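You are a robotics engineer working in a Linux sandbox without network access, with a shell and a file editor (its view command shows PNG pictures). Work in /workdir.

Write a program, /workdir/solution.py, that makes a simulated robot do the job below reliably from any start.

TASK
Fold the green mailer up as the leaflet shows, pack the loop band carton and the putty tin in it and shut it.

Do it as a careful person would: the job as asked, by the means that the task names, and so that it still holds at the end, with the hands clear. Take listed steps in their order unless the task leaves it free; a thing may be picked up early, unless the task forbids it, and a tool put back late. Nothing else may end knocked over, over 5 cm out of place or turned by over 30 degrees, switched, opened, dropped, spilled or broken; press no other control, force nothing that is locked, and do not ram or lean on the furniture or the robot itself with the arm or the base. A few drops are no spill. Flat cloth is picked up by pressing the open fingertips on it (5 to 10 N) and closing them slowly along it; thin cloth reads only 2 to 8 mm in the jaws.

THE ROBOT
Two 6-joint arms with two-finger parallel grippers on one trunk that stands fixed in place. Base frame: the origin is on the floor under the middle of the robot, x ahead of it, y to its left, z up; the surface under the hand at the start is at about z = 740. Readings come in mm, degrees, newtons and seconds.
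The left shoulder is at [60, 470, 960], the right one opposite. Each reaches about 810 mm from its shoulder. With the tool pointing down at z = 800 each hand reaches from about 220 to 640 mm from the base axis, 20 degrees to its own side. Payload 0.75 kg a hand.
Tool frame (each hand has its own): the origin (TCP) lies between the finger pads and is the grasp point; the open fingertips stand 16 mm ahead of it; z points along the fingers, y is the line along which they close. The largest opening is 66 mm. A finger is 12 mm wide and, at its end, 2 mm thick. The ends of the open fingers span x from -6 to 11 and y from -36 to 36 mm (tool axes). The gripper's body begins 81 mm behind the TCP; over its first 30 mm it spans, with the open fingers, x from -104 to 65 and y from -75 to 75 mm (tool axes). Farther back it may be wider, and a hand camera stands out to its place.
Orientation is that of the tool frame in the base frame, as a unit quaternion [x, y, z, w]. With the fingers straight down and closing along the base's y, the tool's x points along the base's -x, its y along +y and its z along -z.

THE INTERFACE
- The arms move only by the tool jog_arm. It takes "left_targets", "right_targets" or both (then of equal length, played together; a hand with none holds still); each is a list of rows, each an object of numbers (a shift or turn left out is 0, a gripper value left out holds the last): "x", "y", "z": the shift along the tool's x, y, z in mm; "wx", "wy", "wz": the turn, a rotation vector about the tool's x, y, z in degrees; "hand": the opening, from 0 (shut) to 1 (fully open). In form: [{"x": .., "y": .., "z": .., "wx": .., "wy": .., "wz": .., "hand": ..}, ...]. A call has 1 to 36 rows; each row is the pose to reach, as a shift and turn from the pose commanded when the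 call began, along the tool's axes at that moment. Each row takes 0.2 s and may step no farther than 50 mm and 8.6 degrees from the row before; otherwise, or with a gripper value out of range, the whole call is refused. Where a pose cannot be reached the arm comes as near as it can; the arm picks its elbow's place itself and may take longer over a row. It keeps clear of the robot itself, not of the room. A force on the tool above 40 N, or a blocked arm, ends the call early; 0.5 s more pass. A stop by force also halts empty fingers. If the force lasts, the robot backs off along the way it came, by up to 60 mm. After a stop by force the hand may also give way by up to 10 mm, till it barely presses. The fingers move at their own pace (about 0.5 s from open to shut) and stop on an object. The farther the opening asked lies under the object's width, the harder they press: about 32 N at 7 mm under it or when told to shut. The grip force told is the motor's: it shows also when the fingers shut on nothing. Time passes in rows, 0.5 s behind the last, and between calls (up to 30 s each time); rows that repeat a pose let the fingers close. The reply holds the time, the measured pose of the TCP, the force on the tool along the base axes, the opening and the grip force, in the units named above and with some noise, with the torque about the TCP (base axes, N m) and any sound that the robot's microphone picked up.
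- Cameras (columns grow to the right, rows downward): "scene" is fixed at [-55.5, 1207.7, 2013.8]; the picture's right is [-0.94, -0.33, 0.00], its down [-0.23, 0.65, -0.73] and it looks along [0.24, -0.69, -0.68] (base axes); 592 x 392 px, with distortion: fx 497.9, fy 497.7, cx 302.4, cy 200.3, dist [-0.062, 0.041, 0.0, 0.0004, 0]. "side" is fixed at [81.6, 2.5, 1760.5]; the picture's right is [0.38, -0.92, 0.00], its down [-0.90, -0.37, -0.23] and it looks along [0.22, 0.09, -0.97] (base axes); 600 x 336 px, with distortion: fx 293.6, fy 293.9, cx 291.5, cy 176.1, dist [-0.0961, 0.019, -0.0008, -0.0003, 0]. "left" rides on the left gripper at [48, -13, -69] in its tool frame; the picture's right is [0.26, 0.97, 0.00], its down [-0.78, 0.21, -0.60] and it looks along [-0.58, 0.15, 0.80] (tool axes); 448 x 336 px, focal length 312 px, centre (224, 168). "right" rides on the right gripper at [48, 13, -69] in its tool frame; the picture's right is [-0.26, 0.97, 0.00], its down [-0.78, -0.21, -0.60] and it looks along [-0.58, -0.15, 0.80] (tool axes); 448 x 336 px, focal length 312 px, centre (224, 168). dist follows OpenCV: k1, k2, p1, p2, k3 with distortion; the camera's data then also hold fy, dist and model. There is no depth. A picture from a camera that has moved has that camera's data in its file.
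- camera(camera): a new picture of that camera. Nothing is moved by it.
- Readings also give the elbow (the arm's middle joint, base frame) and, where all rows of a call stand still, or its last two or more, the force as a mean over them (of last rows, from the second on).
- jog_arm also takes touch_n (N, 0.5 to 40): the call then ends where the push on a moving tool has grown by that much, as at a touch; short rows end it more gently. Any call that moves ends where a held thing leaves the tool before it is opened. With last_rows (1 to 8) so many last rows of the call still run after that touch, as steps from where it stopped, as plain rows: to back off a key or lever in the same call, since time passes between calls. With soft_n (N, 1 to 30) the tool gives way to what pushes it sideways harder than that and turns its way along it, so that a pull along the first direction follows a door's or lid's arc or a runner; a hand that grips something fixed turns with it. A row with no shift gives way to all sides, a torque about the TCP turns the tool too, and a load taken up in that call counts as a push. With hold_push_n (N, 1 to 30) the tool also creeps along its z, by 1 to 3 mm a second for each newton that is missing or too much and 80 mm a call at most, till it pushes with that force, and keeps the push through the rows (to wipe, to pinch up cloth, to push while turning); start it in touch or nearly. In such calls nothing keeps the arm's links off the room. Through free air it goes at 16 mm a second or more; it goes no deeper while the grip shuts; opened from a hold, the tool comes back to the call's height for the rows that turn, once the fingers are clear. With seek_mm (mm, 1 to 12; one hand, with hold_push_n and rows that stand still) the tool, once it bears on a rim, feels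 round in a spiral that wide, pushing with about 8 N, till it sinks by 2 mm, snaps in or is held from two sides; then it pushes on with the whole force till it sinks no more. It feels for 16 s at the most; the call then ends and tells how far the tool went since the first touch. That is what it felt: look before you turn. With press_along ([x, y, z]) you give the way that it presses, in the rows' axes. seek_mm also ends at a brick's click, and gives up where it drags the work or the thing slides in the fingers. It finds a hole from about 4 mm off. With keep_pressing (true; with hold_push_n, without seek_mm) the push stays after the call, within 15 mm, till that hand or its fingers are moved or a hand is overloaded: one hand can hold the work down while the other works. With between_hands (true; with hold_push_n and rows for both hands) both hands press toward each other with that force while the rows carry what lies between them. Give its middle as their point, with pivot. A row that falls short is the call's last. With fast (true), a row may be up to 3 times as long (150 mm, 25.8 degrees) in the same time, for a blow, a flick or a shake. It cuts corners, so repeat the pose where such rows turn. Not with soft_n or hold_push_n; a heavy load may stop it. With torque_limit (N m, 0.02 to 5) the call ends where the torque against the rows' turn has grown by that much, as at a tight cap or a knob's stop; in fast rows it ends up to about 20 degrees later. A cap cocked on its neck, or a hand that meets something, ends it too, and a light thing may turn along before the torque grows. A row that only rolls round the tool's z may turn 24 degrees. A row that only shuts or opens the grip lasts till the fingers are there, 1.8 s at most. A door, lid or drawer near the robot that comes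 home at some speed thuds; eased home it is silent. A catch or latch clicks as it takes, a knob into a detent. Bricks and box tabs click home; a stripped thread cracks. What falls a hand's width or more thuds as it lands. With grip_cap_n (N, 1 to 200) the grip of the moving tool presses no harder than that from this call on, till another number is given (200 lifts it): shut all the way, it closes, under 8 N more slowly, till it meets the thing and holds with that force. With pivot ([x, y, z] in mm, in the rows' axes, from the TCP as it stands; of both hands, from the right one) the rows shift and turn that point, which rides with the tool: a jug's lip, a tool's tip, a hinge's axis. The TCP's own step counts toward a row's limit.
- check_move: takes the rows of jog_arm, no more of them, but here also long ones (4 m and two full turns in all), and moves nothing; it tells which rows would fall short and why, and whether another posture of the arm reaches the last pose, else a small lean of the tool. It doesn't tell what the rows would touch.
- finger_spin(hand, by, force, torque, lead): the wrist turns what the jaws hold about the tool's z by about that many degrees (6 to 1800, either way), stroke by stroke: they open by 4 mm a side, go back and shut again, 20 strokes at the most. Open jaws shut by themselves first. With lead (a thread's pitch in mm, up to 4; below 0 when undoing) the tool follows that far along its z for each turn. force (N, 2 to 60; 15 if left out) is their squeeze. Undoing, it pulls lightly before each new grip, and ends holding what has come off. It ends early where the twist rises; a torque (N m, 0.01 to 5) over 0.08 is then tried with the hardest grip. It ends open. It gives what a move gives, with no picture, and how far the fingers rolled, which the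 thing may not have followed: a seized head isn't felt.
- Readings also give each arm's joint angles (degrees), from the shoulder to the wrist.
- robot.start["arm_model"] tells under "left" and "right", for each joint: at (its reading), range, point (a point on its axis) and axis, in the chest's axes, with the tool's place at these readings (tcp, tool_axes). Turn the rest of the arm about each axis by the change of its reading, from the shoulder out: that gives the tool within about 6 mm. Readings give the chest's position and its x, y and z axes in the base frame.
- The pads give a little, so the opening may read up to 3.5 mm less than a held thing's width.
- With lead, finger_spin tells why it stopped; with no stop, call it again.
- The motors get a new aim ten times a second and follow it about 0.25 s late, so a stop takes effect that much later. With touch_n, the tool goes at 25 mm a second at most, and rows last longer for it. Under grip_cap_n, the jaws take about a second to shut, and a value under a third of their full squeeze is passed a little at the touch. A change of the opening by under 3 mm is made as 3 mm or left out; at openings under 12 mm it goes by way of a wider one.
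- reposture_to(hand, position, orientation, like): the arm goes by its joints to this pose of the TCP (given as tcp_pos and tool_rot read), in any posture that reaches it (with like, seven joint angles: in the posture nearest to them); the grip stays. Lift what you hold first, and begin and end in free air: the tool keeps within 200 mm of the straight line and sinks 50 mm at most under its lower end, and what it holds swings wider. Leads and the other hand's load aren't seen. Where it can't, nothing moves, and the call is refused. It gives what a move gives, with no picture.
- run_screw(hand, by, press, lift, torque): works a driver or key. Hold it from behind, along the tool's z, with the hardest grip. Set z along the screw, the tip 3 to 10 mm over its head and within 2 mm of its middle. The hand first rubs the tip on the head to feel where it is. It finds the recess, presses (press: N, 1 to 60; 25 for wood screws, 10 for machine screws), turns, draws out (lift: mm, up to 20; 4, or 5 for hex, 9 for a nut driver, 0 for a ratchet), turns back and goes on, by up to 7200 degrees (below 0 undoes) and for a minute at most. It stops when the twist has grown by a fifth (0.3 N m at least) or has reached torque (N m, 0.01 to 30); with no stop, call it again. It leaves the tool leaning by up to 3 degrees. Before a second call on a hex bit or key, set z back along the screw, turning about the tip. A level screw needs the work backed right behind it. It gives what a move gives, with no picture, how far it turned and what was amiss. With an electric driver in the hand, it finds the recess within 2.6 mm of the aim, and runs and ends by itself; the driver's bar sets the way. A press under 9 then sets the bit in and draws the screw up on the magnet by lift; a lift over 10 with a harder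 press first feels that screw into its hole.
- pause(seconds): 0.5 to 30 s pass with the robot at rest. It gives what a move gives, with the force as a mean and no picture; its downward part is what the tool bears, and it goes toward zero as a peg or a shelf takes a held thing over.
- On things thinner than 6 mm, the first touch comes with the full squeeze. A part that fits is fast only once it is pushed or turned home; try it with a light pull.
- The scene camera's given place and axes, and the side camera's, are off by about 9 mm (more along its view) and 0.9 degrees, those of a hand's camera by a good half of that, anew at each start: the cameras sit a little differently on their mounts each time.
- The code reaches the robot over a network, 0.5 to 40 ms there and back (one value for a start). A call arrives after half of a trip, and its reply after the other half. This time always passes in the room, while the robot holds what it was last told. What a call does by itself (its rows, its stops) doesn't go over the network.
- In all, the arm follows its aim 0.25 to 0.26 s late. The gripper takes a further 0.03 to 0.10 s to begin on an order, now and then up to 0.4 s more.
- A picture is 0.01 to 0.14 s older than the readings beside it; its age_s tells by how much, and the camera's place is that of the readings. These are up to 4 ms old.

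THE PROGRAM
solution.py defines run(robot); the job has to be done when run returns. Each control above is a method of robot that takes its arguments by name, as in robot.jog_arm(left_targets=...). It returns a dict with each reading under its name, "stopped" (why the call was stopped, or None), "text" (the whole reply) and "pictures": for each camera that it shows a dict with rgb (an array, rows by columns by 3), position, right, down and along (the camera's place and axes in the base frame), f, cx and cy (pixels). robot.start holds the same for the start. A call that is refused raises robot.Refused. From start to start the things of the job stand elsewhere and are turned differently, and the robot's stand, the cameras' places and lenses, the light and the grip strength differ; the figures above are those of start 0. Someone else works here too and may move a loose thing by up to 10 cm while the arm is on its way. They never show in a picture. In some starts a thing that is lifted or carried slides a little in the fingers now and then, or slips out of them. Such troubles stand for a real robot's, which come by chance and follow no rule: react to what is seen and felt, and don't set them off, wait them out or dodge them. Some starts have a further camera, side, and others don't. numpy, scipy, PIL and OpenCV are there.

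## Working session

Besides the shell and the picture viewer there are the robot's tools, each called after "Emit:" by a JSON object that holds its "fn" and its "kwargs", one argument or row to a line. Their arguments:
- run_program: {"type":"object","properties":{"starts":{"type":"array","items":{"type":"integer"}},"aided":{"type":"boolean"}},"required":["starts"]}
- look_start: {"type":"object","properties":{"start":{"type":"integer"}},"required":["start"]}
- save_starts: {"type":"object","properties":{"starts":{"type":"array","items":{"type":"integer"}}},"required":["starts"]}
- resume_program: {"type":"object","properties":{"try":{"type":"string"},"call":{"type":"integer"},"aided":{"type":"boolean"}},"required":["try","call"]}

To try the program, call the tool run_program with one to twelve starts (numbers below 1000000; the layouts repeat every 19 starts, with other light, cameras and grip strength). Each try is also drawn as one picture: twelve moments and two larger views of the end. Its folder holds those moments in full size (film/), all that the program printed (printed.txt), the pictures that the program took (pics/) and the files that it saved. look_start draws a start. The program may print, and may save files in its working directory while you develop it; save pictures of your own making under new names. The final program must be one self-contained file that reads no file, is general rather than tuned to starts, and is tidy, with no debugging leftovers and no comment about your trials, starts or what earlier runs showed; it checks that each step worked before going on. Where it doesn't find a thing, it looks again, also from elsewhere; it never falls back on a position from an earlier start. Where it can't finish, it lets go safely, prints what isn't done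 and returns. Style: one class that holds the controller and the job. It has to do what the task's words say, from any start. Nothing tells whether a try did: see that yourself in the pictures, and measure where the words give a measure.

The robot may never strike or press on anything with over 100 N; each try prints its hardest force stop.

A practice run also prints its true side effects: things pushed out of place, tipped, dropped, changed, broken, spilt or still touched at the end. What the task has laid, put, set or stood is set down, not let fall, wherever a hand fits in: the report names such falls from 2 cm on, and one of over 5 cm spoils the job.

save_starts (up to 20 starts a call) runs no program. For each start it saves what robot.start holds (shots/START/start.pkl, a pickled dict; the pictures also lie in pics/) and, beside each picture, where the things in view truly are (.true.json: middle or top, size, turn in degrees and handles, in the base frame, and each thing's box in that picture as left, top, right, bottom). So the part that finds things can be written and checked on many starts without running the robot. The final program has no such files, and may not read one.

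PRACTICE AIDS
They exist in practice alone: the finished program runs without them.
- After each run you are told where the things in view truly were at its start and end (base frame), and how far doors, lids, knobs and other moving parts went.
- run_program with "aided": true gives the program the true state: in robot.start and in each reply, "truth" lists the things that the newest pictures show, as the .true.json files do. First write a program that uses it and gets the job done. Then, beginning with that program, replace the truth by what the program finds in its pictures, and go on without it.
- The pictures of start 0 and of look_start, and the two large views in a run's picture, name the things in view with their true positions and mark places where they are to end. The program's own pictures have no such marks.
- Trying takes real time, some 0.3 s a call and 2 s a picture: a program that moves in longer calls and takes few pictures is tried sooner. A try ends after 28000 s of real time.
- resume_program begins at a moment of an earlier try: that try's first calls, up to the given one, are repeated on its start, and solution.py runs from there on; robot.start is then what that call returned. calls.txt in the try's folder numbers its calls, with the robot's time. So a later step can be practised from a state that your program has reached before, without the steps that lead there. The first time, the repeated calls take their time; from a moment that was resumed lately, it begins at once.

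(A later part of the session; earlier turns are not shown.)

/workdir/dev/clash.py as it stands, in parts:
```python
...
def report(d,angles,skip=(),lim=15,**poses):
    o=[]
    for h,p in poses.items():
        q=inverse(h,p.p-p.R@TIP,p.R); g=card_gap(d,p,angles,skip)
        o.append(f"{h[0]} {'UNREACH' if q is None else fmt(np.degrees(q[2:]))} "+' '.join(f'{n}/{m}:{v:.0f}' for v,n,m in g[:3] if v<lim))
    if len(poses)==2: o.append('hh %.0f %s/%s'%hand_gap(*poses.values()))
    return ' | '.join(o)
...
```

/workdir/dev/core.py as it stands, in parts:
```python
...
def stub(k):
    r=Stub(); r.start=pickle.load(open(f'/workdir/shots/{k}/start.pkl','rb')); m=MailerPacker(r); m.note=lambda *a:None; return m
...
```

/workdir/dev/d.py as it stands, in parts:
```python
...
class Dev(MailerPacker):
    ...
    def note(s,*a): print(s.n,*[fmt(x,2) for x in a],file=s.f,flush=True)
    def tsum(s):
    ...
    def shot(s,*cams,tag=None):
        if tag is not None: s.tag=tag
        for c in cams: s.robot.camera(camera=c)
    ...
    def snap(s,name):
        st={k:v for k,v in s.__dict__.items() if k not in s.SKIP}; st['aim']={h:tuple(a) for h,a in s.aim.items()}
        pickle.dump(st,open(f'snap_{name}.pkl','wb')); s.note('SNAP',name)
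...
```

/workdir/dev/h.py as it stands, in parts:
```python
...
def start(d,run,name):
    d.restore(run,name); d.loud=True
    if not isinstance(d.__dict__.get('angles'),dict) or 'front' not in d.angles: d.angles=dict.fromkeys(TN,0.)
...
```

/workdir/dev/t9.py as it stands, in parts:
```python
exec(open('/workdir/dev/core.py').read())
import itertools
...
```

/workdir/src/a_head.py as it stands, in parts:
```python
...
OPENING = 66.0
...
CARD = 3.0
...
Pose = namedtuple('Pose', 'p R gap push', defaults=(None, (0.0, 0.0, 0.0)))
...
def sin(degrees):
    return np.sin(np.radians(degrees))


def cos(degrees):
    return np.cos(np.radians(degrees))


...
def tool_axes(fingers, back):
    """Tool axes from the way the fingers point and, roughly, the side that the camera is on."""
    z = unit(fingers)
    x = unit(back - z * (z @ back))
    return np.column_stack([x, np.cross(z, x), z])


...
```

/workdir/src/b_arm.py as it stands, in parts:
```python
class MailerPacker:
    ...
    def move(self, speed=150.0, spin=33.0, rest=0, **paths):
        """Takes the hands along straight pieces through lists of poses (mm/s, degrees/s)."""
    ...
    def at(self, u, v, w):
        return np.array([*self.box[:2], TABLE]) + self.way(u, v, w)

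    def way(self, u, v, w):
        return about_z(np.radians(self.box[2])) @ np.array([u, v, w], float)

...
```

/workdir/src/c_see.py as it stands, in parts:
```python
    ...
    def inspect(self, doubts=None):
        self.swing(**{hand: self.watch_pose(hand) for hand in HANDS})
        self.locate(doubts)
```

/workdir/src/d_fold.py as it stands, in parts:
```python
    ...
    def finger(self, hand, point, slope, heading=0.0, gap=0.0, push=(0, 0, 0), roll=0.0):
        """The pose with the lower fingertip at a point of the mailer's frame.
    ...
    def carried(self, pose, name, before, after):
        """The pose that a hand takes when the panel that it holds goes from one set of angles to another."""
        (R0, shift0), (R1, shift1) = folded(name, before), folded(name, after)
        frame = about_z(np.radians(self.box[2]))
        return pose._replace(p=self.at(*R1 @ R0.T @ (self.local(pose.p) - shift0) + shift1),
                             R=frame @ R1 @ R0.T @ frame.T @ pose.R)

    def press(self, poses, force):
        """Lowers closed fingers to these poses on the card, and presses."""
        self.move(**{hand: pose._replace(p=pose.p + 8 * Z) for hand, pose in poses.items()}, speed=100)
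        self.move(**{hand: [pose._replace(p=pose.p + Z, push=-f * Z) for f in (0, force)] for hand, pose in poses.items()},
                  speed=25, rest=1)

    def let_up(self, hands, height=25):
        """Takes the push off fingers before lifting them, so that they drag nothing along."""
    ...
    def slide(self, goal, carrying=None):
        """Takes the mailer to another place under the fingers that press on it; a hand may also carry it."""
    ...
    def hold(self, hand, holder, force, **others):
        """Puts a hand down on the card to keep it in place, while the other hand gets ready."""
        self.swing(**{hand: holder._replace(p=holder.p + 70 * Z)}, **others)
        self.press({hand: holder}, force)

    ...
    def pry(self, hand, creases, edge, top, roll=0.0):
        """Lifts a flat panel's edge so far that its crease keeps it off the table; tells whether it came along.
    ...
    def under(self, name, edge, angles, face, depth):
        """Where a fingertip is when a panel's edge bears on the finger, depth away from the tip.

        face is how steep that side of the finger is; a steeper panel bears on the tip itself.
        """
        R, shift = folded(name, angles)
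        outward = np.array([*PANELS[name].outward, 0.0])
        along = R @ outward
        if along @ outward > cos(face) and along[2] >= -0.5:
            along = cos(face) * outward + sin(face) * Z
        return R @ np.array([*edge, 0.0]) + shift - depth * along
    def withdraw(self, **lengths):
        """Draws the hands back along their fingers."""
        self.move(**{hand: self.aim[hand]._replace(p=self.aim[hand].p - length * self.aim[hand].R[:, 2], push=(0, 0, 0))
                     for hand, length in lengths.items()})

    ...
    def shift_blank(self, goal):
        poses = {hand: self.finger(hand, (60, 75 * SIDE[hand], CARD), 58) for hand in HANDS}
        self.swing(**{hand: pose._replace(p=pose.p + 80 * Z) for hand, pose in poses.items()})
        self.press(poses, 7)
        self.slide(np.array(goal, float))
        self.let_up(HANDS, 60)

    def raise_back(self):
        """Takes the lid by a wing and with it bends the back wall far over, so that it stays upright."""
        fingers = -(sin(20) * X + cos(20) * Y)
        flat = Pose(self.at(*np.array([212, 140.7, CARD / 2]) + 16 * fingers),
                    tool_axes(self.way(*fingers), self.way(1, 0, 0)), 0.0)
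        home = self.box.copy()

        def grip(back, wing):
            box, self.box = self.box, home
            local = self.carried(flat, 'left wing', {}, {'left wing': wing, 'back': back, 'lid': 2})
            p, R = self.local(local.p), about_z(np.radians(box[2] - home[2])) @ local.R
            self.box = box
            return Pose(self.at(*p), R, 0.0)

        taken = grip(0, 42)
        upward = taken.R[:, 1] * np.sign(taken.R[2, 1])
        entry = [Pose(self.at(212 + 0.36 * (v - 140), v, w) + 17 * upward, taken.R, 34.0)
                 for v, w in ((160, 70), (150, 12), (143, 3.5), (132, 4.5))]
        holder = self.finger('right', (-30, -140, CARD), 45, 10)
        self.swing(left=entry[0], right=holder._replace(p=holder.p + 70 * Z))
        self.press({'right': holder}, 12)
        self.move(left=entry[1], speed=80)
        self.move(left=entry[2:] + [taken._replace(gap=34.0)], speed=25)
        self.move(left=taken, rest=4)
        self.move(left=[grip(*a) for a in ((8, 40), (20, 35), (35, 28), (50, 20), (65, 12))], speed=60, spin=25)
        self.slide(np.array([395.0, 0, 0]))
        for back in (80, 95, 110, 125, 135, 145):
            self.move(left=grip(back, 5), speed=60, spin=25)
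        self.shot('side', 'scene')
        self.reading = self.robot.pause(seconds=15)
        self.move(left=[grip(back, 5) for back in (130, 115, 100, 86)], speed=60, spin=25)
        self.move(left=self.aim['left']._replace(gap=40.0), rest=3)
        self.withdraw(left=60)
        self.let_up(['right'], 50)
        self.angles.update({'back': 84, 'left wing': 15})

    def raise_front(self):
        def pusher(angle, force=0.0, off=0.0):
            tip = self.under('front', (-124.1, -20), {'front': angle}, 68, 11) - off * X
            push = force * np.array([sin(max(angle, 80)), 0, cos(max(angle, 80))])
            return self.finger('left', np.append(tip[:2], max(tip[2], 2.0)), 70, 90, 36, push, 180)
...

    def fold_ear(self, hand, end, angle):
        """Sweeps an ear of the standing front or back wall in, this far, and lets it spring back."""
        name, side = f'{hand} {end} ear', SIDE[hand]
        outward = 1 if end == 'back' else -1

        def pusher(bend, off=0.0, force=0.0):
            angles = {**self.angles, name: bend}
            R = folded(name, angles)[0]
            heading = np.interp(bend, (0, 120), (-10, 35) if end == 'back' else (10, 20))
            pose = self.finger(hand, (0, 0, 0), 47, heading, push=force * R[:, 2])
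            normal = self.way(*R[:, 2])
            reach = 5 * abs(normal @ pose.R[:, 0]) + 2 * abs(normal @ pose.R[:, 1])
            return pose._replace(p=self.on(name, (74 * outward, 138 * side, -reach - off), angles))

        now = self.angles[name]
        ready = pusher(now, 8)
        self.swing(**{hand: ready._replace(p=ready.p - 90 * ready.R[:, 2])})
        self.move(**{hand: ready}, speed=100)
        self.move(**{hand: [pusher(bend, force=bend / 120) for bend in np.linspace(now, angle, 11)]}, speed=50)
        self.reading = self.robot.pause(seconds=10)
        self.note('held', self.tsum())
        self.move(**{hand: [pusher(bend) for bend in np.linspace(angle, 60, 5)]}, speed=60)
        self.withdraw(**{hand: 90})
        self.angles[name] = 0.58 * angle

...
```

```bash
cd /workdir && cat src/c_calib.py src/c_see.py && cat dev/d.py dev/clash.py dev/core.py dev/mk2.sh dev/last.sh
```

```text
    # ---------------------------------------------------------------- finding the flat blank

    def look(self, hand):
        picture = dict(self.robot.camera(camera=hand)['pictures'][hand], hand=hand, q=self.joints(hand))
        picture['green'], picture['chroma'] = greenness(picture['rgb']), chroma(picture['rgb'])
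        return picture

    def find_blank(self, views):
        """Place and heading of the flat blank from (picture, camera) pairs, and how well it fits."""
        cell = 4.0
        xs, ys = np.arange(-150, 800, cell), np.arange(-700, 700, cell)
        grid = np.stack([*np.meshgrid(xs, ys), np.full((len(ys), len(xs)), TABLE + CARD)], -1)
        votes = np.zeros(grid.shape[:2], np.float32)
        for picture, camera in views:
            green, light = greenness(picture['rgb']), picture['rgb'].mean(-1)
            card = green > 0.1
            level = np.median(light[card]) if card.sum() > 200 else 80.0
            vote = card.astype(np.float32) - (~card & (light > 1.15 * level))
            votes += sample(vote, project(picture, *camera, grid)) * ((grid - camera[0]) @ camera[1][:, 2] > 50)
        votes, best = np.clip(votes, -1, 1), (0.0, None)
        for heading in np.arange(-60, 61, 2.0):
            shape = np.zeros((171, 171), np.uint8)
            corners = OUTLINE @ about_z(np.radians(heading))[:2, :2].T / cell + 85
            cv2.fillPoly(shape, [np.int32(np.round(corners * 8))], 1, shift=3)
            template = 2.0 * shape - cv2.dilate(shape, np.ones((11, 11), np.uint8))
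            score = cv2.matchTemplate(votes, template.astype(np.float32), cv2.TM_CCORR) / np.abs(template).sum()
            row, column = np.unravel_index(score.argmax(), score.shape)
            if score.max() > best[0]:
                best = score.max(), np.array([xs[column + 85], ys[row + 85], heading])
        return best[1], best[0]

    def trace_outline(self, picture, ranges):
        """Fits a hand camera's pose to the flat blank's outline; gives the edge points found."""
        points, ways = (np.column_stack([a, np.zeros(len(a))]) for a in edge_points(OUTLINE, 3.0))
        points, outward = points + CARD * Z, np.cross(Z, ways)
        green = picture['green'] / max(0.15, np.median(picture['green'][picture['green'] > 0.1]))
        usable = self.clear_view[picture['hand']].astype(np.float32)
        place, axes = self.true_camera(picture['hand'], picture['q'])
        place, axes = self.local(place), about_z(-np.radians(self.box[2])) @ axes
        pivot, x = place - 100 * axes[:, 2], np.zeros(6)

        def camera(x):
            R = turn(x[3:] / 3.5)
            return pivot + R @ (place - pivot) + x[:3], R @ axes

        for reach in ranges:
            pixels, normals = edge_normals(picture, camera(x), points, ways, outward)
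            shifts = np.arange(-reach - 2, reach + 2.1, 0.5)
            line = pixels[:, None] + shifts[:, None] * normals[:, None]
            g, free = sample(green, line), sample(usable, line) > 0.99
            falls = ((g[:, 4:-5] >= 0.5) & (g[:, 5:-4] < 0.5) & (g[:, :-9] > 0.6) & (g[:, 9:] < 0.35)
                     & free[:, :-9] & free[:, 9:])
            shift = shifts[4:-5][np.where(falls, np.abs(shifts[4:-5]), np.inf).argmin(1)] + 0.25
            ahead = (points - camera(x)[0]) @ camera(x)[1][:, 2] > 30
            found = falls.any(1) & ahead
            if reach <= 5:
                fine, height = half_level(picture['chroma'], pixels + shift[:, None] * normals, normals)
                shift, found = shift + fine, found & (height > 8)
            if found.sum() < 30:
                return None
            seen, edges, normals = points[found], (pixels + shift[:, None] * normals)[found], normals[found]
            fit = least_squares(
                lambda x: np.append(((project(picture, *camera(x), seen) - edges) * normals).sum(1), x * reach / 150),
                x, loss='cauchy', f_scale=max(0.5, reach / 4))
            x = fit.x
        good = np.flatnonzero(np.abs(fit.fun[:-6]) < 1)
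        in_view = (sample(usable, pixels) > 0.99) & ahead
        if len(good) < max(40, 0.6 * in_view.sum()):
            return None
        good = good[np.linspace(0, len(good) - 1, 40).astype(int)]
        return dict(picture, points=seen[good], edges=edges[good], normals=normals[good])

    def trace_fingers(self, hand, pictures):
        """Finds the open fingers' outlines, and with them where the camera sits on the hand."""
        backdrop = cv2.GaussianBlur(np.max([p['chroma'] for p in pictures], 0), (0, 0), 0.6)
        dark = np.max([p['rgb'].mean(-1) for p in pictures], 0)
        fingers = (backdrop < 0.35 * np.percentile(backdrop, 70)) & (dark < 0.75 * np.percentile(dark, 90))
        self.clear_view[hand] = ~ndimage.binary_dilation(ndimage.binary_opening(fingers, iterations=2), iterations=4)
        t = np.linspace(0.2, 0.8, 6)[:, None]
        lines = np.vstack([FINGER_LINES, FINGER_LINES * [1, -1, 1]])
        points = np.vstack([a + t * (b - a) for a, b in lines])
        ways = np.repeat([unit(b - a) for a, b in lines], len(t), 0)
        inward = np.repeat([X, -Z, -X] * 2, len(t), 0)
        place, axes = self.mount[hand]
        picture = pictures[0]
        pixels, normals = edge_normals(picture, (place, axes), points, ways, inward)
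        shifts = np.stack(np.meshgrid(*[np.arange(-15, 15.1, 1.0)] * 3), -1).reshape(-1, 1, 3)
        tries = project(picture, place, axes, points - shifts)
        soft = cv2.GaussianBlur(backdrop, (0, 0), 2.0)
        x = shifts[(sample(soft, tries - 3 * normals) - sample(soft, tries + 3 * normals)).sum(1).argmax(), 0]
        for _ in range(4):
            pixels, normals = edge_normals(picture, (place + x, axes), points, ways, inward)
            shift, height = half_level(backdrop, pixels, normals)
            found = height > 8
            edges = pixels + np.clip(shift, -3, 3)[:, None] * normals
            fit = least_squares(lambda x: ((project(picture, place + x, axes, points) - edges) * normals).sum(1)[found],
                                x, loss='soft_l1')
            x = fit.x
        if found.mean() < 0.7 or np.median(np.abs(fit.fun)) > 0.8:
            return False
        self.errors[hand][12:15] = x
        self.sightings.append(dict(picture, q=None, points=points[found], edges=edges[found], normals=normals[found]))
        return True

    def adjust(self):
        """Fits both arms' errors and the blank's place to all sightings."""
        spread = np.tile([3, 2, 2, 3, 3, 3, 3, 3, 3, 0.5, 0.5, 0.5, 6, 6, 6, 0.3, 0.3, 0.3], 2)

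        def misses(x):
            errors, heading = dict(zip(HANDS, x[:36].reshape(2, 18))), about_z(np.radians(x[38]))
            parts = [0.6 * x[:36] / spread]
            for s in self.sightings:
                e, points = errors[s['hand']], s['points']
                if s['q'] is None:
                    place, axes = self.mount[s['hand']]
                    camera = place + e[12:15], turn(e[15:18]) @ axes
                else:
                    camera, points = self.true_camera(s['hand'], s['q'], e), points @ heading.T + [*x[36:38], TABLE]
                parts.append(((project(s, *camera, points) - s['edges']) * s['normals']).sum(1) * 0.5)
            return np.concatenate(parts)

        fit = least_squares(misses, np.concatenate([self.errors['left'], self.errors['right'], self.box]), method='lm')
        self.errors, self.box = dict(zip(HANDS, fit.x[:36].reshape(2, 18))), fit.x[36:]
        for hand in HANDS:
            self.aim[hand] = self.pose(hand)._replace(gap=self.aim[hand].gap)
        return 2 * np.sqrt(np.mean(fit.fun[36:] ** 2))

    def view_pose(self, hand, spot, distance, tilt, heading, roll):
        """The hand's pose from which its camera sees the spot in the middle of the picture."""
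        outward = np.arctan2(*(spot - shoulder(hand))[1::-1]) + np.radians(SIDE[hand] * heading)
        R = about_z(outward) @ turn(-tilt * Y) @ turn(SIDE[hand] * roll * Z) @ tool_axes(-Z, -X)
        place, axes = self.mount[hand]
        return Pose(spot - distance * R @ axes[:, 2] + R @ (TIP - place), R, OPENING)

    def park_pose(self, hand):
        return Pose(np.array([340.0, 400.0 * SIDE[hand], 980.0]), tool_axes(-Z, -X), OPENING)

    def survey(self):
        """Finds the blank and, by looking at it from many sides, the errors of arms and cameras."""
        for hand in HANDS:
            self.anchor(hand)
        self.swing(**{hand: self.park_pose(hand) for hand in HANDS})
        fixed = [self.robot.camera(camera=c)['pictures'][c] for c in self.robot.start['pictures'] if c not in HANDS]
        self.box, score = self.find_blank([(picture, camera_pose(picture)) for picture in fixed])
        self.note('blank', self.box, score)
        for hand in HANDS:
            pictures = []
            for u, v, distance, *angles in SURVEY_VIEWS:
                for step in (0, 25, 50, 75):
                    spot = self.at(u, SIDE[hand] * v, 0) + step * SIDE[hand] * Y
                    pose = self.view_pose(hand, spot, distance, *angles)
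                    pose.p[:] += max(0, 25 - self.room(pose)) * (X + Z) + max(0, TABLE + 60 - pose.p[2]) * Z
                    if self.joints_for(hand, pose) is not None:
                        self.swing(**{hand: pose})
                        pictures.append(self.look(hand))
                        break
            self.swing(**{hand: self.park_pose(hand)})
            self.note('fingers', self.trace_fingers(hand, pictures))
            self.take_in(pictures)

    def take_in(self, pictures):
        """Adds the pictures to the sightings; each that fits makes the others easier to fit."""
        waiting = list(pictures)
        for _ in range(2):
            for picture in list(waiting):
                sighting = self.trace_outline(picture, (45, 30, 20, 12, 8, 5, 3, 3))
                if sighting:
                    self.sightings.append(sighting)
                    waiting = [p for p in waiting if p is not picture]
                    miss = self.adjust()
                self.note('traced', sighting is not None, sighting and miss)


    # ---------------------------------------------------------------- following the mailer as it is folded

    def camera_on(self, picture, box):
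        """A picture's camera in the frame of a mailer that lies at box."""
        place, axes = self.true_camera(picture['hand'], picture['q'])
        back = about_z(-np.radians(box[2]))
        return back @ (place - [*box[:2], TABLE]), back @ axes

    def match_edges(self, picture, box, shape, reach):
        """The card's edges that should show in a picture, and where green ends near each (nan if nowhere)."""
        place, axes = camera = self.camera_on(picture, box)
        points = borders(shape)
        pixels = project(picture, *camera, points)
        which = np.flatnonzero((sample(picture['usable'], pixels) > 0.99) & ((points - place) @ axes[:, 2] > 30))
        if not len(which):
            return which, np.zeros((0, 2)), np.zeros((0, 2)), np.zeros(0)
        points, pixels = points[which], pixels[which]
        normals = (project(picture, *camera, borders(shape, which, 0.5)) - pixels)[:, ::-1] * [-1, 1]
        normals /= np.linalg.norm(normals, axis=1)[:, None] + 1e-9
        beside = pixels[:, None] + np.array([-2.4, -1.0, 1.0, 2.4])[:, None] * normals[:, None]
        depth, green = (a.reshape(-1, 4) for a in cast(shape, place, rays_of(picture, axes, beside)))
        shows = ((green[:, 0] == green[:, 1]) & (green[:, 1] != green[:, 2]) & (green[:, 2] == green[:, 3])
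                 & (np.abs(depth[:, 1:3].min(1) - np.linalg.norm(points - place, axis=1)) < 8))
        which, pixels, normals = which[shows], pixels[shows], (normals * np.where(green[:, :1], 1, -1))[shows]
        shifts = np.arange(-reach - 2, reach + 2.1, 0.5)
        line = pixels[:, None] + shifts[:, None] * normals[:, None]
        g, free = sample(picture['green'], line), sample(picture['usable'], line) > 0.99
        falls = ((g[:, 4:-5] >= 0.45) & (g[:, 5:-4] < 0.45) & (g[:, :-9] > 0.55) & (g[:, 7:-2] < 0.35)
                 & free[:, :-9] & free[:, 9:])
        shift = shifts[4:-5][np.where(falls, np.abs(shifts[4:-5]), np.inf).argmin(1)] + 0.25
        profile = sample(picture['chroma'], pixels[:, None] + (shift[:, None] + np.arange(-2.5, 2.6, 0.5))[..., None] * normals[:, None])
        slope = np.maximum(-np.diff(profile), 0) ** 2 + 1e-6
        shift += slope @ np.arange(-2.25, 2.3, 0.5) / slope.sum(1)
        return which, pixels, normals, np.where(falls.any(1), shift, np.nan)

    def fit_mailer(self, pictures, box, angles, doubts, ranges=(16, 10, 6, 4, 3)):
        """Fits the mailer's place and the creases named in doubts (degrees) to the edges in the pictures.

        Gives place, angles, the doubt left in each of them, and the share of the edges that were found.
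        """
        names = list(doubts)
        start = np.array([*box, *(angles[name] for name in names)], float)
        spread, x = np.array([8, 8, 2.5, *doubts.values()], float), start.copy()
        for reach in ranges:
            states = [x] + [x + 0.1 * step for step in np.eye(len(x))]
            shapes = [shaped({**angles, **dict(zip(names, state[3:]))}) for state in states]
            slopes, misses = [], []
            for picture in pictures:
                which, pixels, normals, shift = self.match_edges(picture, x[:3], shapes[0], reach)
                moved = [project(picture, *self.camera_on(picture, state[:3]), borders(shape, which))
                         for state, shape in zip(states[1:], shapes[1:])]
                slopes.append(10 * ((np.array(moved) - pixels) * normals).sum(-1).T)
                misses.append(shift)
            slopes, misses = np.vstack(slopes), np.concatenate(misses)
            expected, found = len(misses), ~np.isnan(misses)
            slopes, misses, step = slopes[found], misses[found], np.zeros(len(x))
            for scale in np.geomspace(reach / 2, max(0.6, reach / 8), 8):
                weights = 0.25 / (1 + ((misses - slopes @ step) / scale) ** 2) / max(1.0, scale)
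                normal = slopes.T @ (weights[:, None] * slopes) + np.diag(spread ** -2)
                step = np.linalg.solve(normal, slopes.T @ (weights * misses) + (start - x) / spread ** 2)
            x = x + step
        share = (np.abs(misses - slopes @ step) < 1.5).sum() / max(expected, 60)
        left = dict(zip(['x', 'y', 'heading', *names], np.sqrt(np.diag(np.linalg.inv(normal)))))
        return x[:3], {**angles, **dict(zip(names, x[3:]))}, left, share

    def prepared(self, picture, hand, q):
        green = greenness(picture['rgb'])
        level = max(0.15, np.median(green[green > 0.1])) if (green > 0.1).any() else 0.3
        return dict(picture, hand=hand, q=q, green=green / level, chroma=chroma(picture['rgb']),
                    usable=self.clear_view[hand].astype(np.float32))

    def watch_pose(self, hand):
        return self.view_pose(hand, self.at(0, 50 * SIDE[hand], 20), 350, 5, 0, 0)

    def locate(self, doubts=None, hands=HANDS):
        """Looks at the mailer from where the hands are and renews its place and its crease angles."""
        pictures = []
        for hand in hands:
            picture = self.robot.camera(camera=hand)['pictures'][hand]
            pictures.append(self.prepared(picture, hand, self.joints(hand)))
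        doubts = {**{name: 4.0 for name, angle in self.angles.items() if abs(angle) > 3}, **(doubts or {})}
        self.box, self.angles, left, share = self.fit_mailer(pictures, self.box, self.angles, doubts)
        self.located(doubts, left, share)

    def inspect(self, doubts=None):
        self.swing(**{hand: self.watch_pose(hand) for hand in HANDS})
        self.locate(doubts)

import pickle, time, traceback
class Spy:
    def __init__(s,robot,dev): s._r=robot; s._d=dev; s.start=robot.start; s.Refused=robot.Refused
    def __getattr__(s,name):
        def call(**kw):
            r=getattr(s._r,name)(**kw); s._d.seen(name,kw,r); return r
        return call
def fmt(v,d=0):
    if isinstance(v,(np.ndarray,list,tuple)): return ','.join(fmt(t,d) for t in v)
    if isinstance(v,(float,np.floating)): return f'{v:.{d}f}'
    return str(v)
class Dev(MailerPacker):
    def __init__(s,robot):
        s.f=open('log.txt','w'); s.rec=[]; s.n=0; s.tag=''; s.loud=False; s.ta={}; s.truth=robot.start.get('truth'); s.snaps={}; s.tbox=None
        if 'arm_model' in robot.start and len(robot.start.get('pictures',{}))>2: MailerPacker.__init__(s,Spy(robot,s))
        else: s.robot=Spy(robot,s); s.reading=robot.start
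    def note(s,*a): print(s.n,*[fmt(x,2) for x in a],file=s.f,flush=True)
    def tsum(s):
        t=s.truth or []; o=[]
        for x in t:
            n=x['name']
            if n=='green mailer': s.tbox=np.array([*x['centre'][:2],x['yaw']+90.]); o.append('@%d,%d,%d y%d t%d'%(*x['centre'],x['yaw']+90,x['tilt']))
            elif 'now' in x:
                k=''.join(w[0] for w in n.split()[2:]).upper(); s.ta[k]=x['now']
                if abs(x['now'])>0.5: o.append(k+':%g'%x['now'])
        return ' '.join(sorted(o))
    def seen(s,name,kw,r):
        s.n+=1
        if 'truth' in r: s.truth=r['truth']
        d=dict(kind='cam' if name=='camera' else name,n=s.n,tag=s.tag,cam=kw.get('camera'),reply=dict(r),state={k:v for k,v in s.reading.items() if k not in('pictures','text','truth')},box=None if s.box is None else s.box.copy(),errors={h:e.copy() for h,e in s.errors.items()})
        s.rec.append(d); t=s.tsum()
        if name=='camera' and s.loud: s.note('cam',kw['camera'],s.tag,t)
    def play(s,plan):
        ok=MailerPacker.play(s,plan); r=s.reading
        extra=[l[:110] for l in r['text'].split('\n') if not l.startswith(('t:','left_','right_','chest','left joints allow','right joints allow','truth','stop'))]
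        s.rec[-1]['cmd']=dict(s.command); s.rec[-1]['aim']={h:tuple(a) for h,a in s.aim.items()}
        if s.loud or not ok or extra:
            o=[]
            for h,rows in plan.items():
                a=rows[-1][0]; p=s.pose(h); B=about_z(-np.radians(s.box[2])) if s.box is not None else np.eye(3)
                o.append(f"{h[0]} {fmt(s.local(a.p)) if s.box is not None else ''} e {fmt(B@(p.p-a.p),1)} F {fmt(B@r[h+'_ft_force'])} g{p.gap:.0f}")
            s.note(s.tag,' | '.join(o),(r['stopped'] or '')[:60],*extra,s.tsum())
        return ok
    def shot(s,*cams,tag=None):
        if tag is not None: s.tag=tag
        for c in cams: s.robot.camera(camera=c)
    SKIP=('robot','f','rec','snaps','reading','truth','ta')
    def snap(s,name):
        st={k:v for k,v in s.__dict__.items() if k not in s.SKIP}; st['aim']={h:tuple(a) for h,a in s.aim.items()}
        pickle.dump(st,open(f'snap_{name}.pkl','wb')); s.note('SNAP',name)
    def restore(s,run,name):
        st=pickle.load(open(f'/workdir/runs/{run}/snap_{name}.pkl','rb')); s.__dict__.update(st); s.aim={h:Pose(*a) for h,a in st['aim'].items()}
def finger(d,uvw,f,inward,gap,push=(0,0,0),cam=-1):
    """pose with the outer finger's inner tip edge at uvw; inward = way toward the other finger"""
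    z=unit(d.way(*f)); y=d.way(*inward); y=unit(y-z*(y@z)); R=tool_axes(z,cam*np.cross(y,z))
    return Pose(d.at(*uvw)+y*gap/2,R,gap,d.way(*push))
def run(robot):
    d=Dev(robot)
    try: main(d)
    except Exception: d.note(traceback.format_exc()[-700:])
    finally: pickle.dump(d.rec,open('rec.pkl','wb'))
def _grid(lo,hi,n=4):
    g=np.stack(np.meshgrid(*[np.linspace(a,b,max(2,int((b-a)/14)+1)) for a,b in zip(lo,hi)]),-1).reshape(-1,3)
    return g[(np.isclose(g,lo)|np.isclose(g,hi)).any(1)]
_PARTS=[(n,_grid(*p)) for n,p in zip(('rail','cam','housing','motor'),HAND_PARTS)]
def hand_points(pose):
    f=[]
    for z in np.arange(0,-82,-8.):
        t=16-z; k=min(t,26)/26; e=max(0,t-26)/71
        for x in (-1-8.6*k-8*e,4,8.9+5.6*k+5*e):
            for y in (2.2*k+2*e,1.7+10.6*k+14*e):
                for s in (-1,1): f.append((x,s*((pose.gap or 0)/2+y),z))
    return [(n,pose.p+(P-TIP)@pose.R.T) for n,P in _PARTS+[('finger',np.array(f))]]
_SD=ndimage.distance_transform_edt(np.pad(SHEET[::4,::4]==0,60,constant_values=True))
def card_gap(d,pose,angles,skip=()):
    out=[]
    T,S=shaped(angles)
    for n,P in hand_points(pose):
        L=(P-[*d.box[:2],TABLE])@about_z(np.radians(d.box[2]))
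        out.append((L[:,2].min(),n,'table')); out.append((np.maximum(P[:,0]-STAND_FRONT,P[:,2]-STAND_TOP).min(),n,'stand'))
        for k,name in enumerate(PANELS):
            if n=='finger' and name in skip: continue
            q=(L-S[k])@T[k]; c=np.clip(q,BOUNDS[k,0],BOUNDS[k,1]); ij=np.int32(c[:,:2]-SHEET_CORNER+60.5)
            out.append((np.hypot(np.linalg.norm(q-c,axis=1),_SD[ij[:,1],ij[:,0]]).min(),n,name))
    return sorted(o for o in out if not(o[1]=='finger' and o[2]=='table' and 'table' in skip))
def hand_gap(a,b):
    from scipy.spatial import cKDTree
    return min((cKDTree(P).query(Q)[0].min(),n,m) for n,P in hand_points(a) for m,Q in hand_points(b))
def report(d,angles,skip=(),lim=15,**poses):
    o=[]
    for h,p in poses.items():
        q=inverse(h,p.p-p.R@TIP,p.R); g=card_gap(d,p,angles,skip)
        o.append(f"{h[0]} {'UNREACH' if q is None else fmt(np.degrees(q[2:]))} "+' '.join(f'{n}/{m}:{v:.0f}' for v,n,m in g[:3] if v<lim))
    if len(poses)==2: o.append('hh %.0f %s/%s'%hand_gap(*poses.values()))
    return ' | '.join(o)
def jmargin(h,p):
    q=inverse(h,p.p-p.R@TIP,p.R)
    if q is None: return -50
    q=np.degrees(q); return min(q[2]-35,q[4]-8,126-q[4],175-abs(q[3]),175-abs(q[5]),70-q[1])
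import pickle,sys,json,glob
exec(''.join(open(f).read() for f in sorted(glob.glob('/workdir/src/*.py'))))
exec(open('/workdir/dev/d.py').read())
sys.path.insert(0,'/workdir/dev')
from mont import load
np.set_printoptions(precision=1,suppress=True,linewidth=200)
class Stub:
    Refused=Exception
def stub(k):
    r=Stub(); r.start=pickle.load(open(f'/workdir/shots/{k}/start.pkl','rb')); m=MailerPacker(r); m.note=lambda *a:None; return m
def truth(k):
    o={}
    for f in glob.glob(f'/workdir/shots/{k}/pics/*.true.json'):
        j=json.load(open(f))
        for x in (j['things'] if isinstance(j,dict) else j): o.setdefault(x['name'],x)
    return o
exec(open('/workdir/dev/clash.py').read())
#!/bin/sh
cd /workdir; cat src/*.py dev/d.py dev/clash.py "$@" > solution.py; python3 -m py_compile solution.py
#!/bin/bash
# prints the log of the newest run from line $1 on
cd /workdir; R=$(ls -d runs/* | tail -1); echo $R; paste -s $R/log.txt | sed 's/\t>>/ >>/g; s/\t/\n/g; s/  */ /g' | tail -n +${1:-1} | cut -c1-${2:-260}
```

View /workdir/start0/pics/000_scene.png

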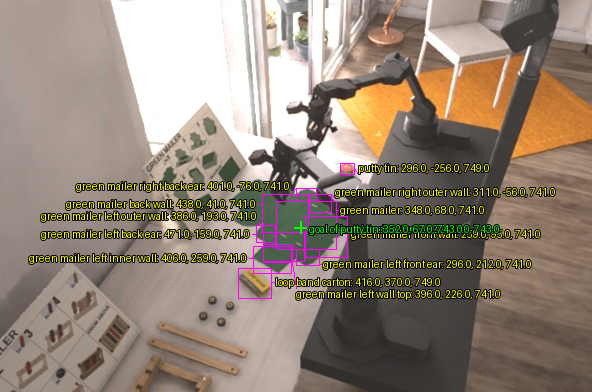

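```bash
cd /workdir && python3 - <<'E'
s=open('src/d_fold.py').read()
a=s.index("    def raise_back(self):"); b=s.index("    def fold_ear(")
new='''    def raise_back(self):
        """Takes the lid by a wing and with it bends the back wall far over, so that it stays upright."""
        def grip(back, wing, force=0.0):
            fingers = -(sin(20) * X + cos(20) * Y)
            flat = Pose(self.at(*np.array([212, 140.7, CARD / 2]) + 16 * fingers),
                        tool_axes(self.way(*fingers), self.way(1, 0, 0)), 0.0, self.way(-force * sin(back), 0, force * cos(back)))
            return self.carried(flat, 'left wing', {}, {'left wing': wing, 'back': back, 'lid': -back / 50})

        self.hold('right', self.finger('right', (190, -40, CARD), 55, 20), 14,
                  left=self.finger('left', (198, 145, 70), 80, 0, OPENING))
        for _ in range(3):
            if self.pry('left', ['left wing'], (198, 140.7), 45):
                break
        self.note('pried', self.tsum())
        self.let_up(['right'], 70)
        taken = grip(0, 42)
        upward = taken.R[:, 1] * np.sign(taken.R[2, 1])
        entry = [Pose(self.at(212 + 0.36 * (v - 140), v, w) + 17 * upward, taken.R, 34.0)
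                 for v, w in ((160, 70), (150, 12), (143, 3.5), (132, 4.5))]
        self.hold('right', self.finger('right', (-30, -140, CARD), 45, 10), 12, left=entry[0])
        self.move(left=entry[1], speed=80)
        self.move(left=entry[2:] + [taken._replace(gap=34.0)], speed=25)
        self.move(left=taken, rest=4)
        self.move(left=[grip(*a, 1) for a in ((8, 40), (20, 35), (35, 28), (50, 20), (65, 12))], speed=60, spin=25)
        self.slide(np.array([410.0, 0, 0]))
        self.move(left=[grip(*a, 2) for a in ((80, 5), (95, 0), (110, -8), (125, -16), (140, -24), (156, -30))],
                  speed=60, spin=25)
        self.reading = self.robot.pause(seconds=15)
        self.note('held', self.tsum())
        self.move(left=[grip(*a) for a in ((140, -24), (120, -15), (100, -8), (88, -5))], speed=60, spin=25)
        self.note('back', self.tsum())
        self.move(left=self.aim['left']._replace(gap=40.0), rest=3)
        self.withdraw(left=60)
        self.let_up(['right'], 50)
        self.angles.update({'back': 88, 'left wing': -3})

    def raise_front(self):
        def pusher(angle, force=0.0, off=0.0):
            tip = self.under('front', (-124.1, -20), {'front': angle}, 68, 11) - off * X
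            push = force * np.array([sin(max(angle, 80)), 0, cos(max(angle, 80))])
            return self.finger('left', np.append(tip[:2], max(tip[2], 2.0)), 70, 90, 36, push, 180)

        self.hold('right', self.finger('right', (0, -88, CARD), 47, 3), 16,
                  left=self.finger('left', (-128, -20, 70), 80, 90, OPENING, roll=180))
        for _ in range(3):
            if self.pry('left', ['front'], (-124.1, -20), 45, 180):
                break
        self.note('pried', self.tsum())
        self.move(left=pusher(12, off=12), speed=80)
        self.move(left=[pusher(12), pusher(12, 2)] + [pusher(angle, 2) for angle in (20, 30, 40, 50, 60, 70)], speed=30)
        self.move(left=[pusher(angle, angle / 35) for angle in (85, 100, 115, 130, 145, 156)], speed=40)
        self.reading = self.robot.pause(seconds=15)
        self.note('held', self.tsum())
        self.move(left=[pusher(angle) for angle in (135, 120, 105, 90, 75, 65)], speed=40)
        self.withdraw(left=50)
        self.let_up(['right'], 50)
        self.angles['front'] = 92

'''
s=s[:a]+new+s[b:]
s=s.replace("heading = np.interp(bend, (0, 120), (-10, 35) if end == 'back' else (10, 20))","heading = np.interp(bend, (0, 60, 120, 150), (-5, 20, 20, 20) if end == 'back' else (10, 20, 20, 0))")
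s=s.replace("pose = self.finger(hand, (0, 0, 0), 47, heading, push=force * R[:, 2])","pose = self.finger(hand, (0, 0, 0), 45, heading, push=force * R[:, 2])")
s=s.replace("""        return R @ np.array([*edge, 0.0]) + shift - depth * along
""","""        return R @ np.array([*edge, 0.0]) + shift - depth * along

""")
open('src/d_fold.py','w').write(s)
E
cat > dev/t1.py <<'E'
exec(open('/workdir/dev/core.py').read())
d=stub(16); d.box=np.array([410.,0,0])
def grip(back,wing):
    fingers = -(sin(20) * X + cos(20) * Y)
    flat = Pose(d.at(*np.array([212, 140.7, CARD / 2]) + 16 * fingers),tool_axes(d.way(*fingers), d.way(1, 0, 0)), 0.0)
    return d.carried(flat, 'left wing', {}, {'left wing': wing, 'back': back, 'lid': -back / 50})
H=d.finger('right', (-30, -140, CARD), 45, 10)
for a in ((65,12),(80, 5), (95, 0), (110, -8), (125, -16), (140, -24), (156, -30),(88,-5)):
    print(a,report(d,{'back':a[0],'left wing':a[1]},skip=('left wing','right wall','table','right rim','floor'),lim=25,left=grip(*a),right=H))
def pusher(angle):
    tip = d.under('front', (-124.1, -20), {'front': angle}, 68, 11)
    return d.finger('left', np.append(tip[:2], max(tip[2], 2.0)), 70, 90, 36, (0,0,0), 180)
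for H in [d.finger('right', (0, -88, CARD), 47, 3),d.finger('right', (20, -88, CARD), 47, 3)]:
  for a in (12,70,115,145,156):
    print(a,report(d,{'back':88,'front':a},skip=('front','floor','table','right wall'),lim=25,left=pusher(a),right=H))
E
python3 dev/t1.py
```

```text
(65, 12) l 86,82,61,86  | r 120,104,33,-56 finger/right lining:9 rail/table:19 finger/right front ear:25 | hh 320 finger/rail
(80, 5) l 94,86,63,64  | r 120,104,33,-56 finger/right lining:9 rail/table:19 finger/right front ear:25 | hh 311 finger/rail
(95, 0) l 103,91,62,43  | r 120,104,33,-56 finger/right lining:9 rail/table:19 finger/right front ear:25 | hh 304 finger/rail
(110, -8) l 108,90,61,25  | r 120,104,33,-56 finger/right lining:9 rail/table:19 finger/right front ear:25 | hh 298 finger/rail
(125, -16) l 113,90,58,8  | r 120,104,33,-56 finger/right lining:9 rail/right wing:16 rail/table:19 | hh 290 finger/rail
(140, -24) l 119,91,50,-9  | r 120,104,33,-56 finger/right lining:9 rail/table:19 finger/right front ear:25 | hh 283 finger/rail
(156, -30) l 127,105,42,-36  | r 120,104,33,-56 finger/right lining:9 finger/right wing:15 rail/table:19 | hh 281 finger/rail
(88, -5) l 91,82,69,57  | r 120,104,33,-56 finger/right lining:9 rail/table:19 finger/right front ear:25 | hh 309 finger/rail
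12 l 72,-23,54,-6 rail/stand:19 | r 103,81,33,-33 housing/right wing:8 rail/right lining:20 rail/table:23 | hh 47 housing/cam
70 l 66,-21,60,-14  | r 103,81,33,-33 housing/right wing:8 cam/right front ear:9 rail/right lining:20 | hh 57 housing/motor
115 l 58,-20,62,-19  | r 103,81,33,-33 cam/right front ear:5 housing/right wing:8 finger/right front ear:19 | hh 27 housing/rail
145 l 54,-20,62,-21  | r 103,81,33,-33 finger/right front ear:0 housing/right wing:8 cam/right front ear:13 | hh 9 housing/rail
156 l 53,-20,62,-21  | r 103,81,33,-33 finger/right front ear:0 housing/right wing:8 cam/right front ear:19 | hh 4 housing/rail
12 l 72,-23,54,-6 rail/stand:19 | r 98,76,35,-29 housing/right wing:7 motor/right wing:10 rail/right wing:19 | hh 66 housing/cam
70 l 66,-21,60,-14  | r 98,76,35,-29 housing/right wing:7 motor/right wing:10 rail/right wing:19 | hh 64 housing/cam
115 l 58,-20,62,-19  | r 98,76,35,-29 cam/right front ear:5 housing/right wing:7 motor/right wing:10 | hh 40 housing/rail
145 l 54,-20,62,-21  | r 98,76,35,-29 housing/right wing:7 motor/right wing:10 cam/right front ear:13 | hh 14 housing/rail
156 l 53,-20,62,-21  | r 98,76,35,-29 housing/right wing:7 motor/right wing:10 finger/right front ear:12 | hh 9 housing/rail
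```

```bash
cd /workdir && cat > dev/t1.py <<'E'
exec(open('/workdir/dev/core.py').read())
d=stub(16); d.box=np.array([410.,0,0])
def pusher(angle):
    tip = d.under('front', (-124.1, -20), {'front': angle}, 68, 11)
    return d.finger('left', np.append(tip[:2], max(tip[2], 2.0)), 70, 90, 36, (0,0,0), 180)
for H in [d.finger('right', (18, -125, CARD), 47, 3),d.finger('right', (20, -130, CARD), 45, -5)]:
  for a in (12,115,156):
    print(a,report(d,{'back':88,'front':a},skip=('front','floor','table','right wall'),lim=25,left=pusher(a),right=H))
for H in [d.finger('right', (-20, -80, CARD), 45, 3),d.finger('right', (-25, -85, CARD), 45, -5)]:
  for p in (d.finger('left',(-128,-20,1),80,90,66,roll=180),d.finger('left',(-105,-20,45),72,90,66,roll=180)):
    print(report(d,{'back':88,'front':0},skip=('front','floor','table','right wall'),lim=25,left=p,right=H))
E
python3 dev/t1.py
```

```text
12 l 72,-23,54,-6 rail/stand:19 | r 104,78,37,-35 finger/right rim:15 finger/right lining:18 rail/right wing:21 | hh 77 housing/cam
115 l 58,-20,62,-19  | r 104,78,37,-35 finger/right rim:15 finger/right lining:18 rail/right wing:21 | hh 47 housing/rail
156 l 53,-20,62,-21  | r 104,78,37,-35 finger/right front ear:14 finger/right rim:15 finger/right lining:18 | hh 20 housing/rail
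12 l 72,-23,54,-6 rail/stand:19 | r 99,71,44,-36 finger/right rim:10 finger/right lining:14 rail/right wing:17 | hh 91 housing/cam
115 l 58,-20,62,-19  | r 99,71,44,-36 finger/right rim:10 finger/right lining:14 rail/right wing:17 | hh 59 housing/rail
156 l 53,-20,62,-21  | r 99,71,44,-36 finger/right rim:10 finger/right lining:14 rail/right wing:17 | hh 30 housing/rail
l 65,-11,59,-18  | r 107,89,33,-40 housing/right wing:8 rail/right lining:16 rail/table:19 | hh 16 housing/cam
l 66,-19,61,-15  | r 107,89,33,-40 housing/right wing:8 rail/right lining:16 rail/table:19 | hh 45 housing/rail
l 65,-11,59,-18  | r 104,80,39,-38 housing/right wing:6 rail/right lining:16 rail/table:19 | hh 26 housing/cam
l 66,-19,61,-15  | r 104,80,39,-38 housing/right wing:6 rail/right lining:16 rail/table:19 | hh 45 housing/rail
```

```bash
cd /workdir && python3 - <<'E'
s=open('src/d_fold.py').read()
s=s.replace("self.hold('right', self.finger('right', (0, -88, CARD), 47, 3), 16,","self.hold('right', self.finger('right', (-25, -85, CARD), 45), 14,")
s=s.replace("""        self.note('pried', self.tsum())
        self.move(left=pusher(12, off=12), speed=80)""","""        self.note('pried', self.tsum())
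        self.let_up(['right'])
        self.press({'right': self.finger('right', (18, -125, CARD), 47)}, 16)
        self.move(left=pusher(12, off=12), speed=80)""")
open('src/d_fold.py','w').write(s)
E
cat > dev/e27.py <<'E'
def main(d):
    start(d,'012_start16','cal'); d.loud=False
    d.shift_blank((300,20,8)); d.inspect()
    d.raise_back(); d.inspect({'back':8,'lid':6,'left wing':10}); d.snap('back')
    d.raise_front(); d.inspect({'front':10,'lid':4,'left wing':5}); d.snap('walls'); d.shot('scene')
E
sh dev/mk2.sh dev/h.py dev/e27.py
```

```text
(no output)
```

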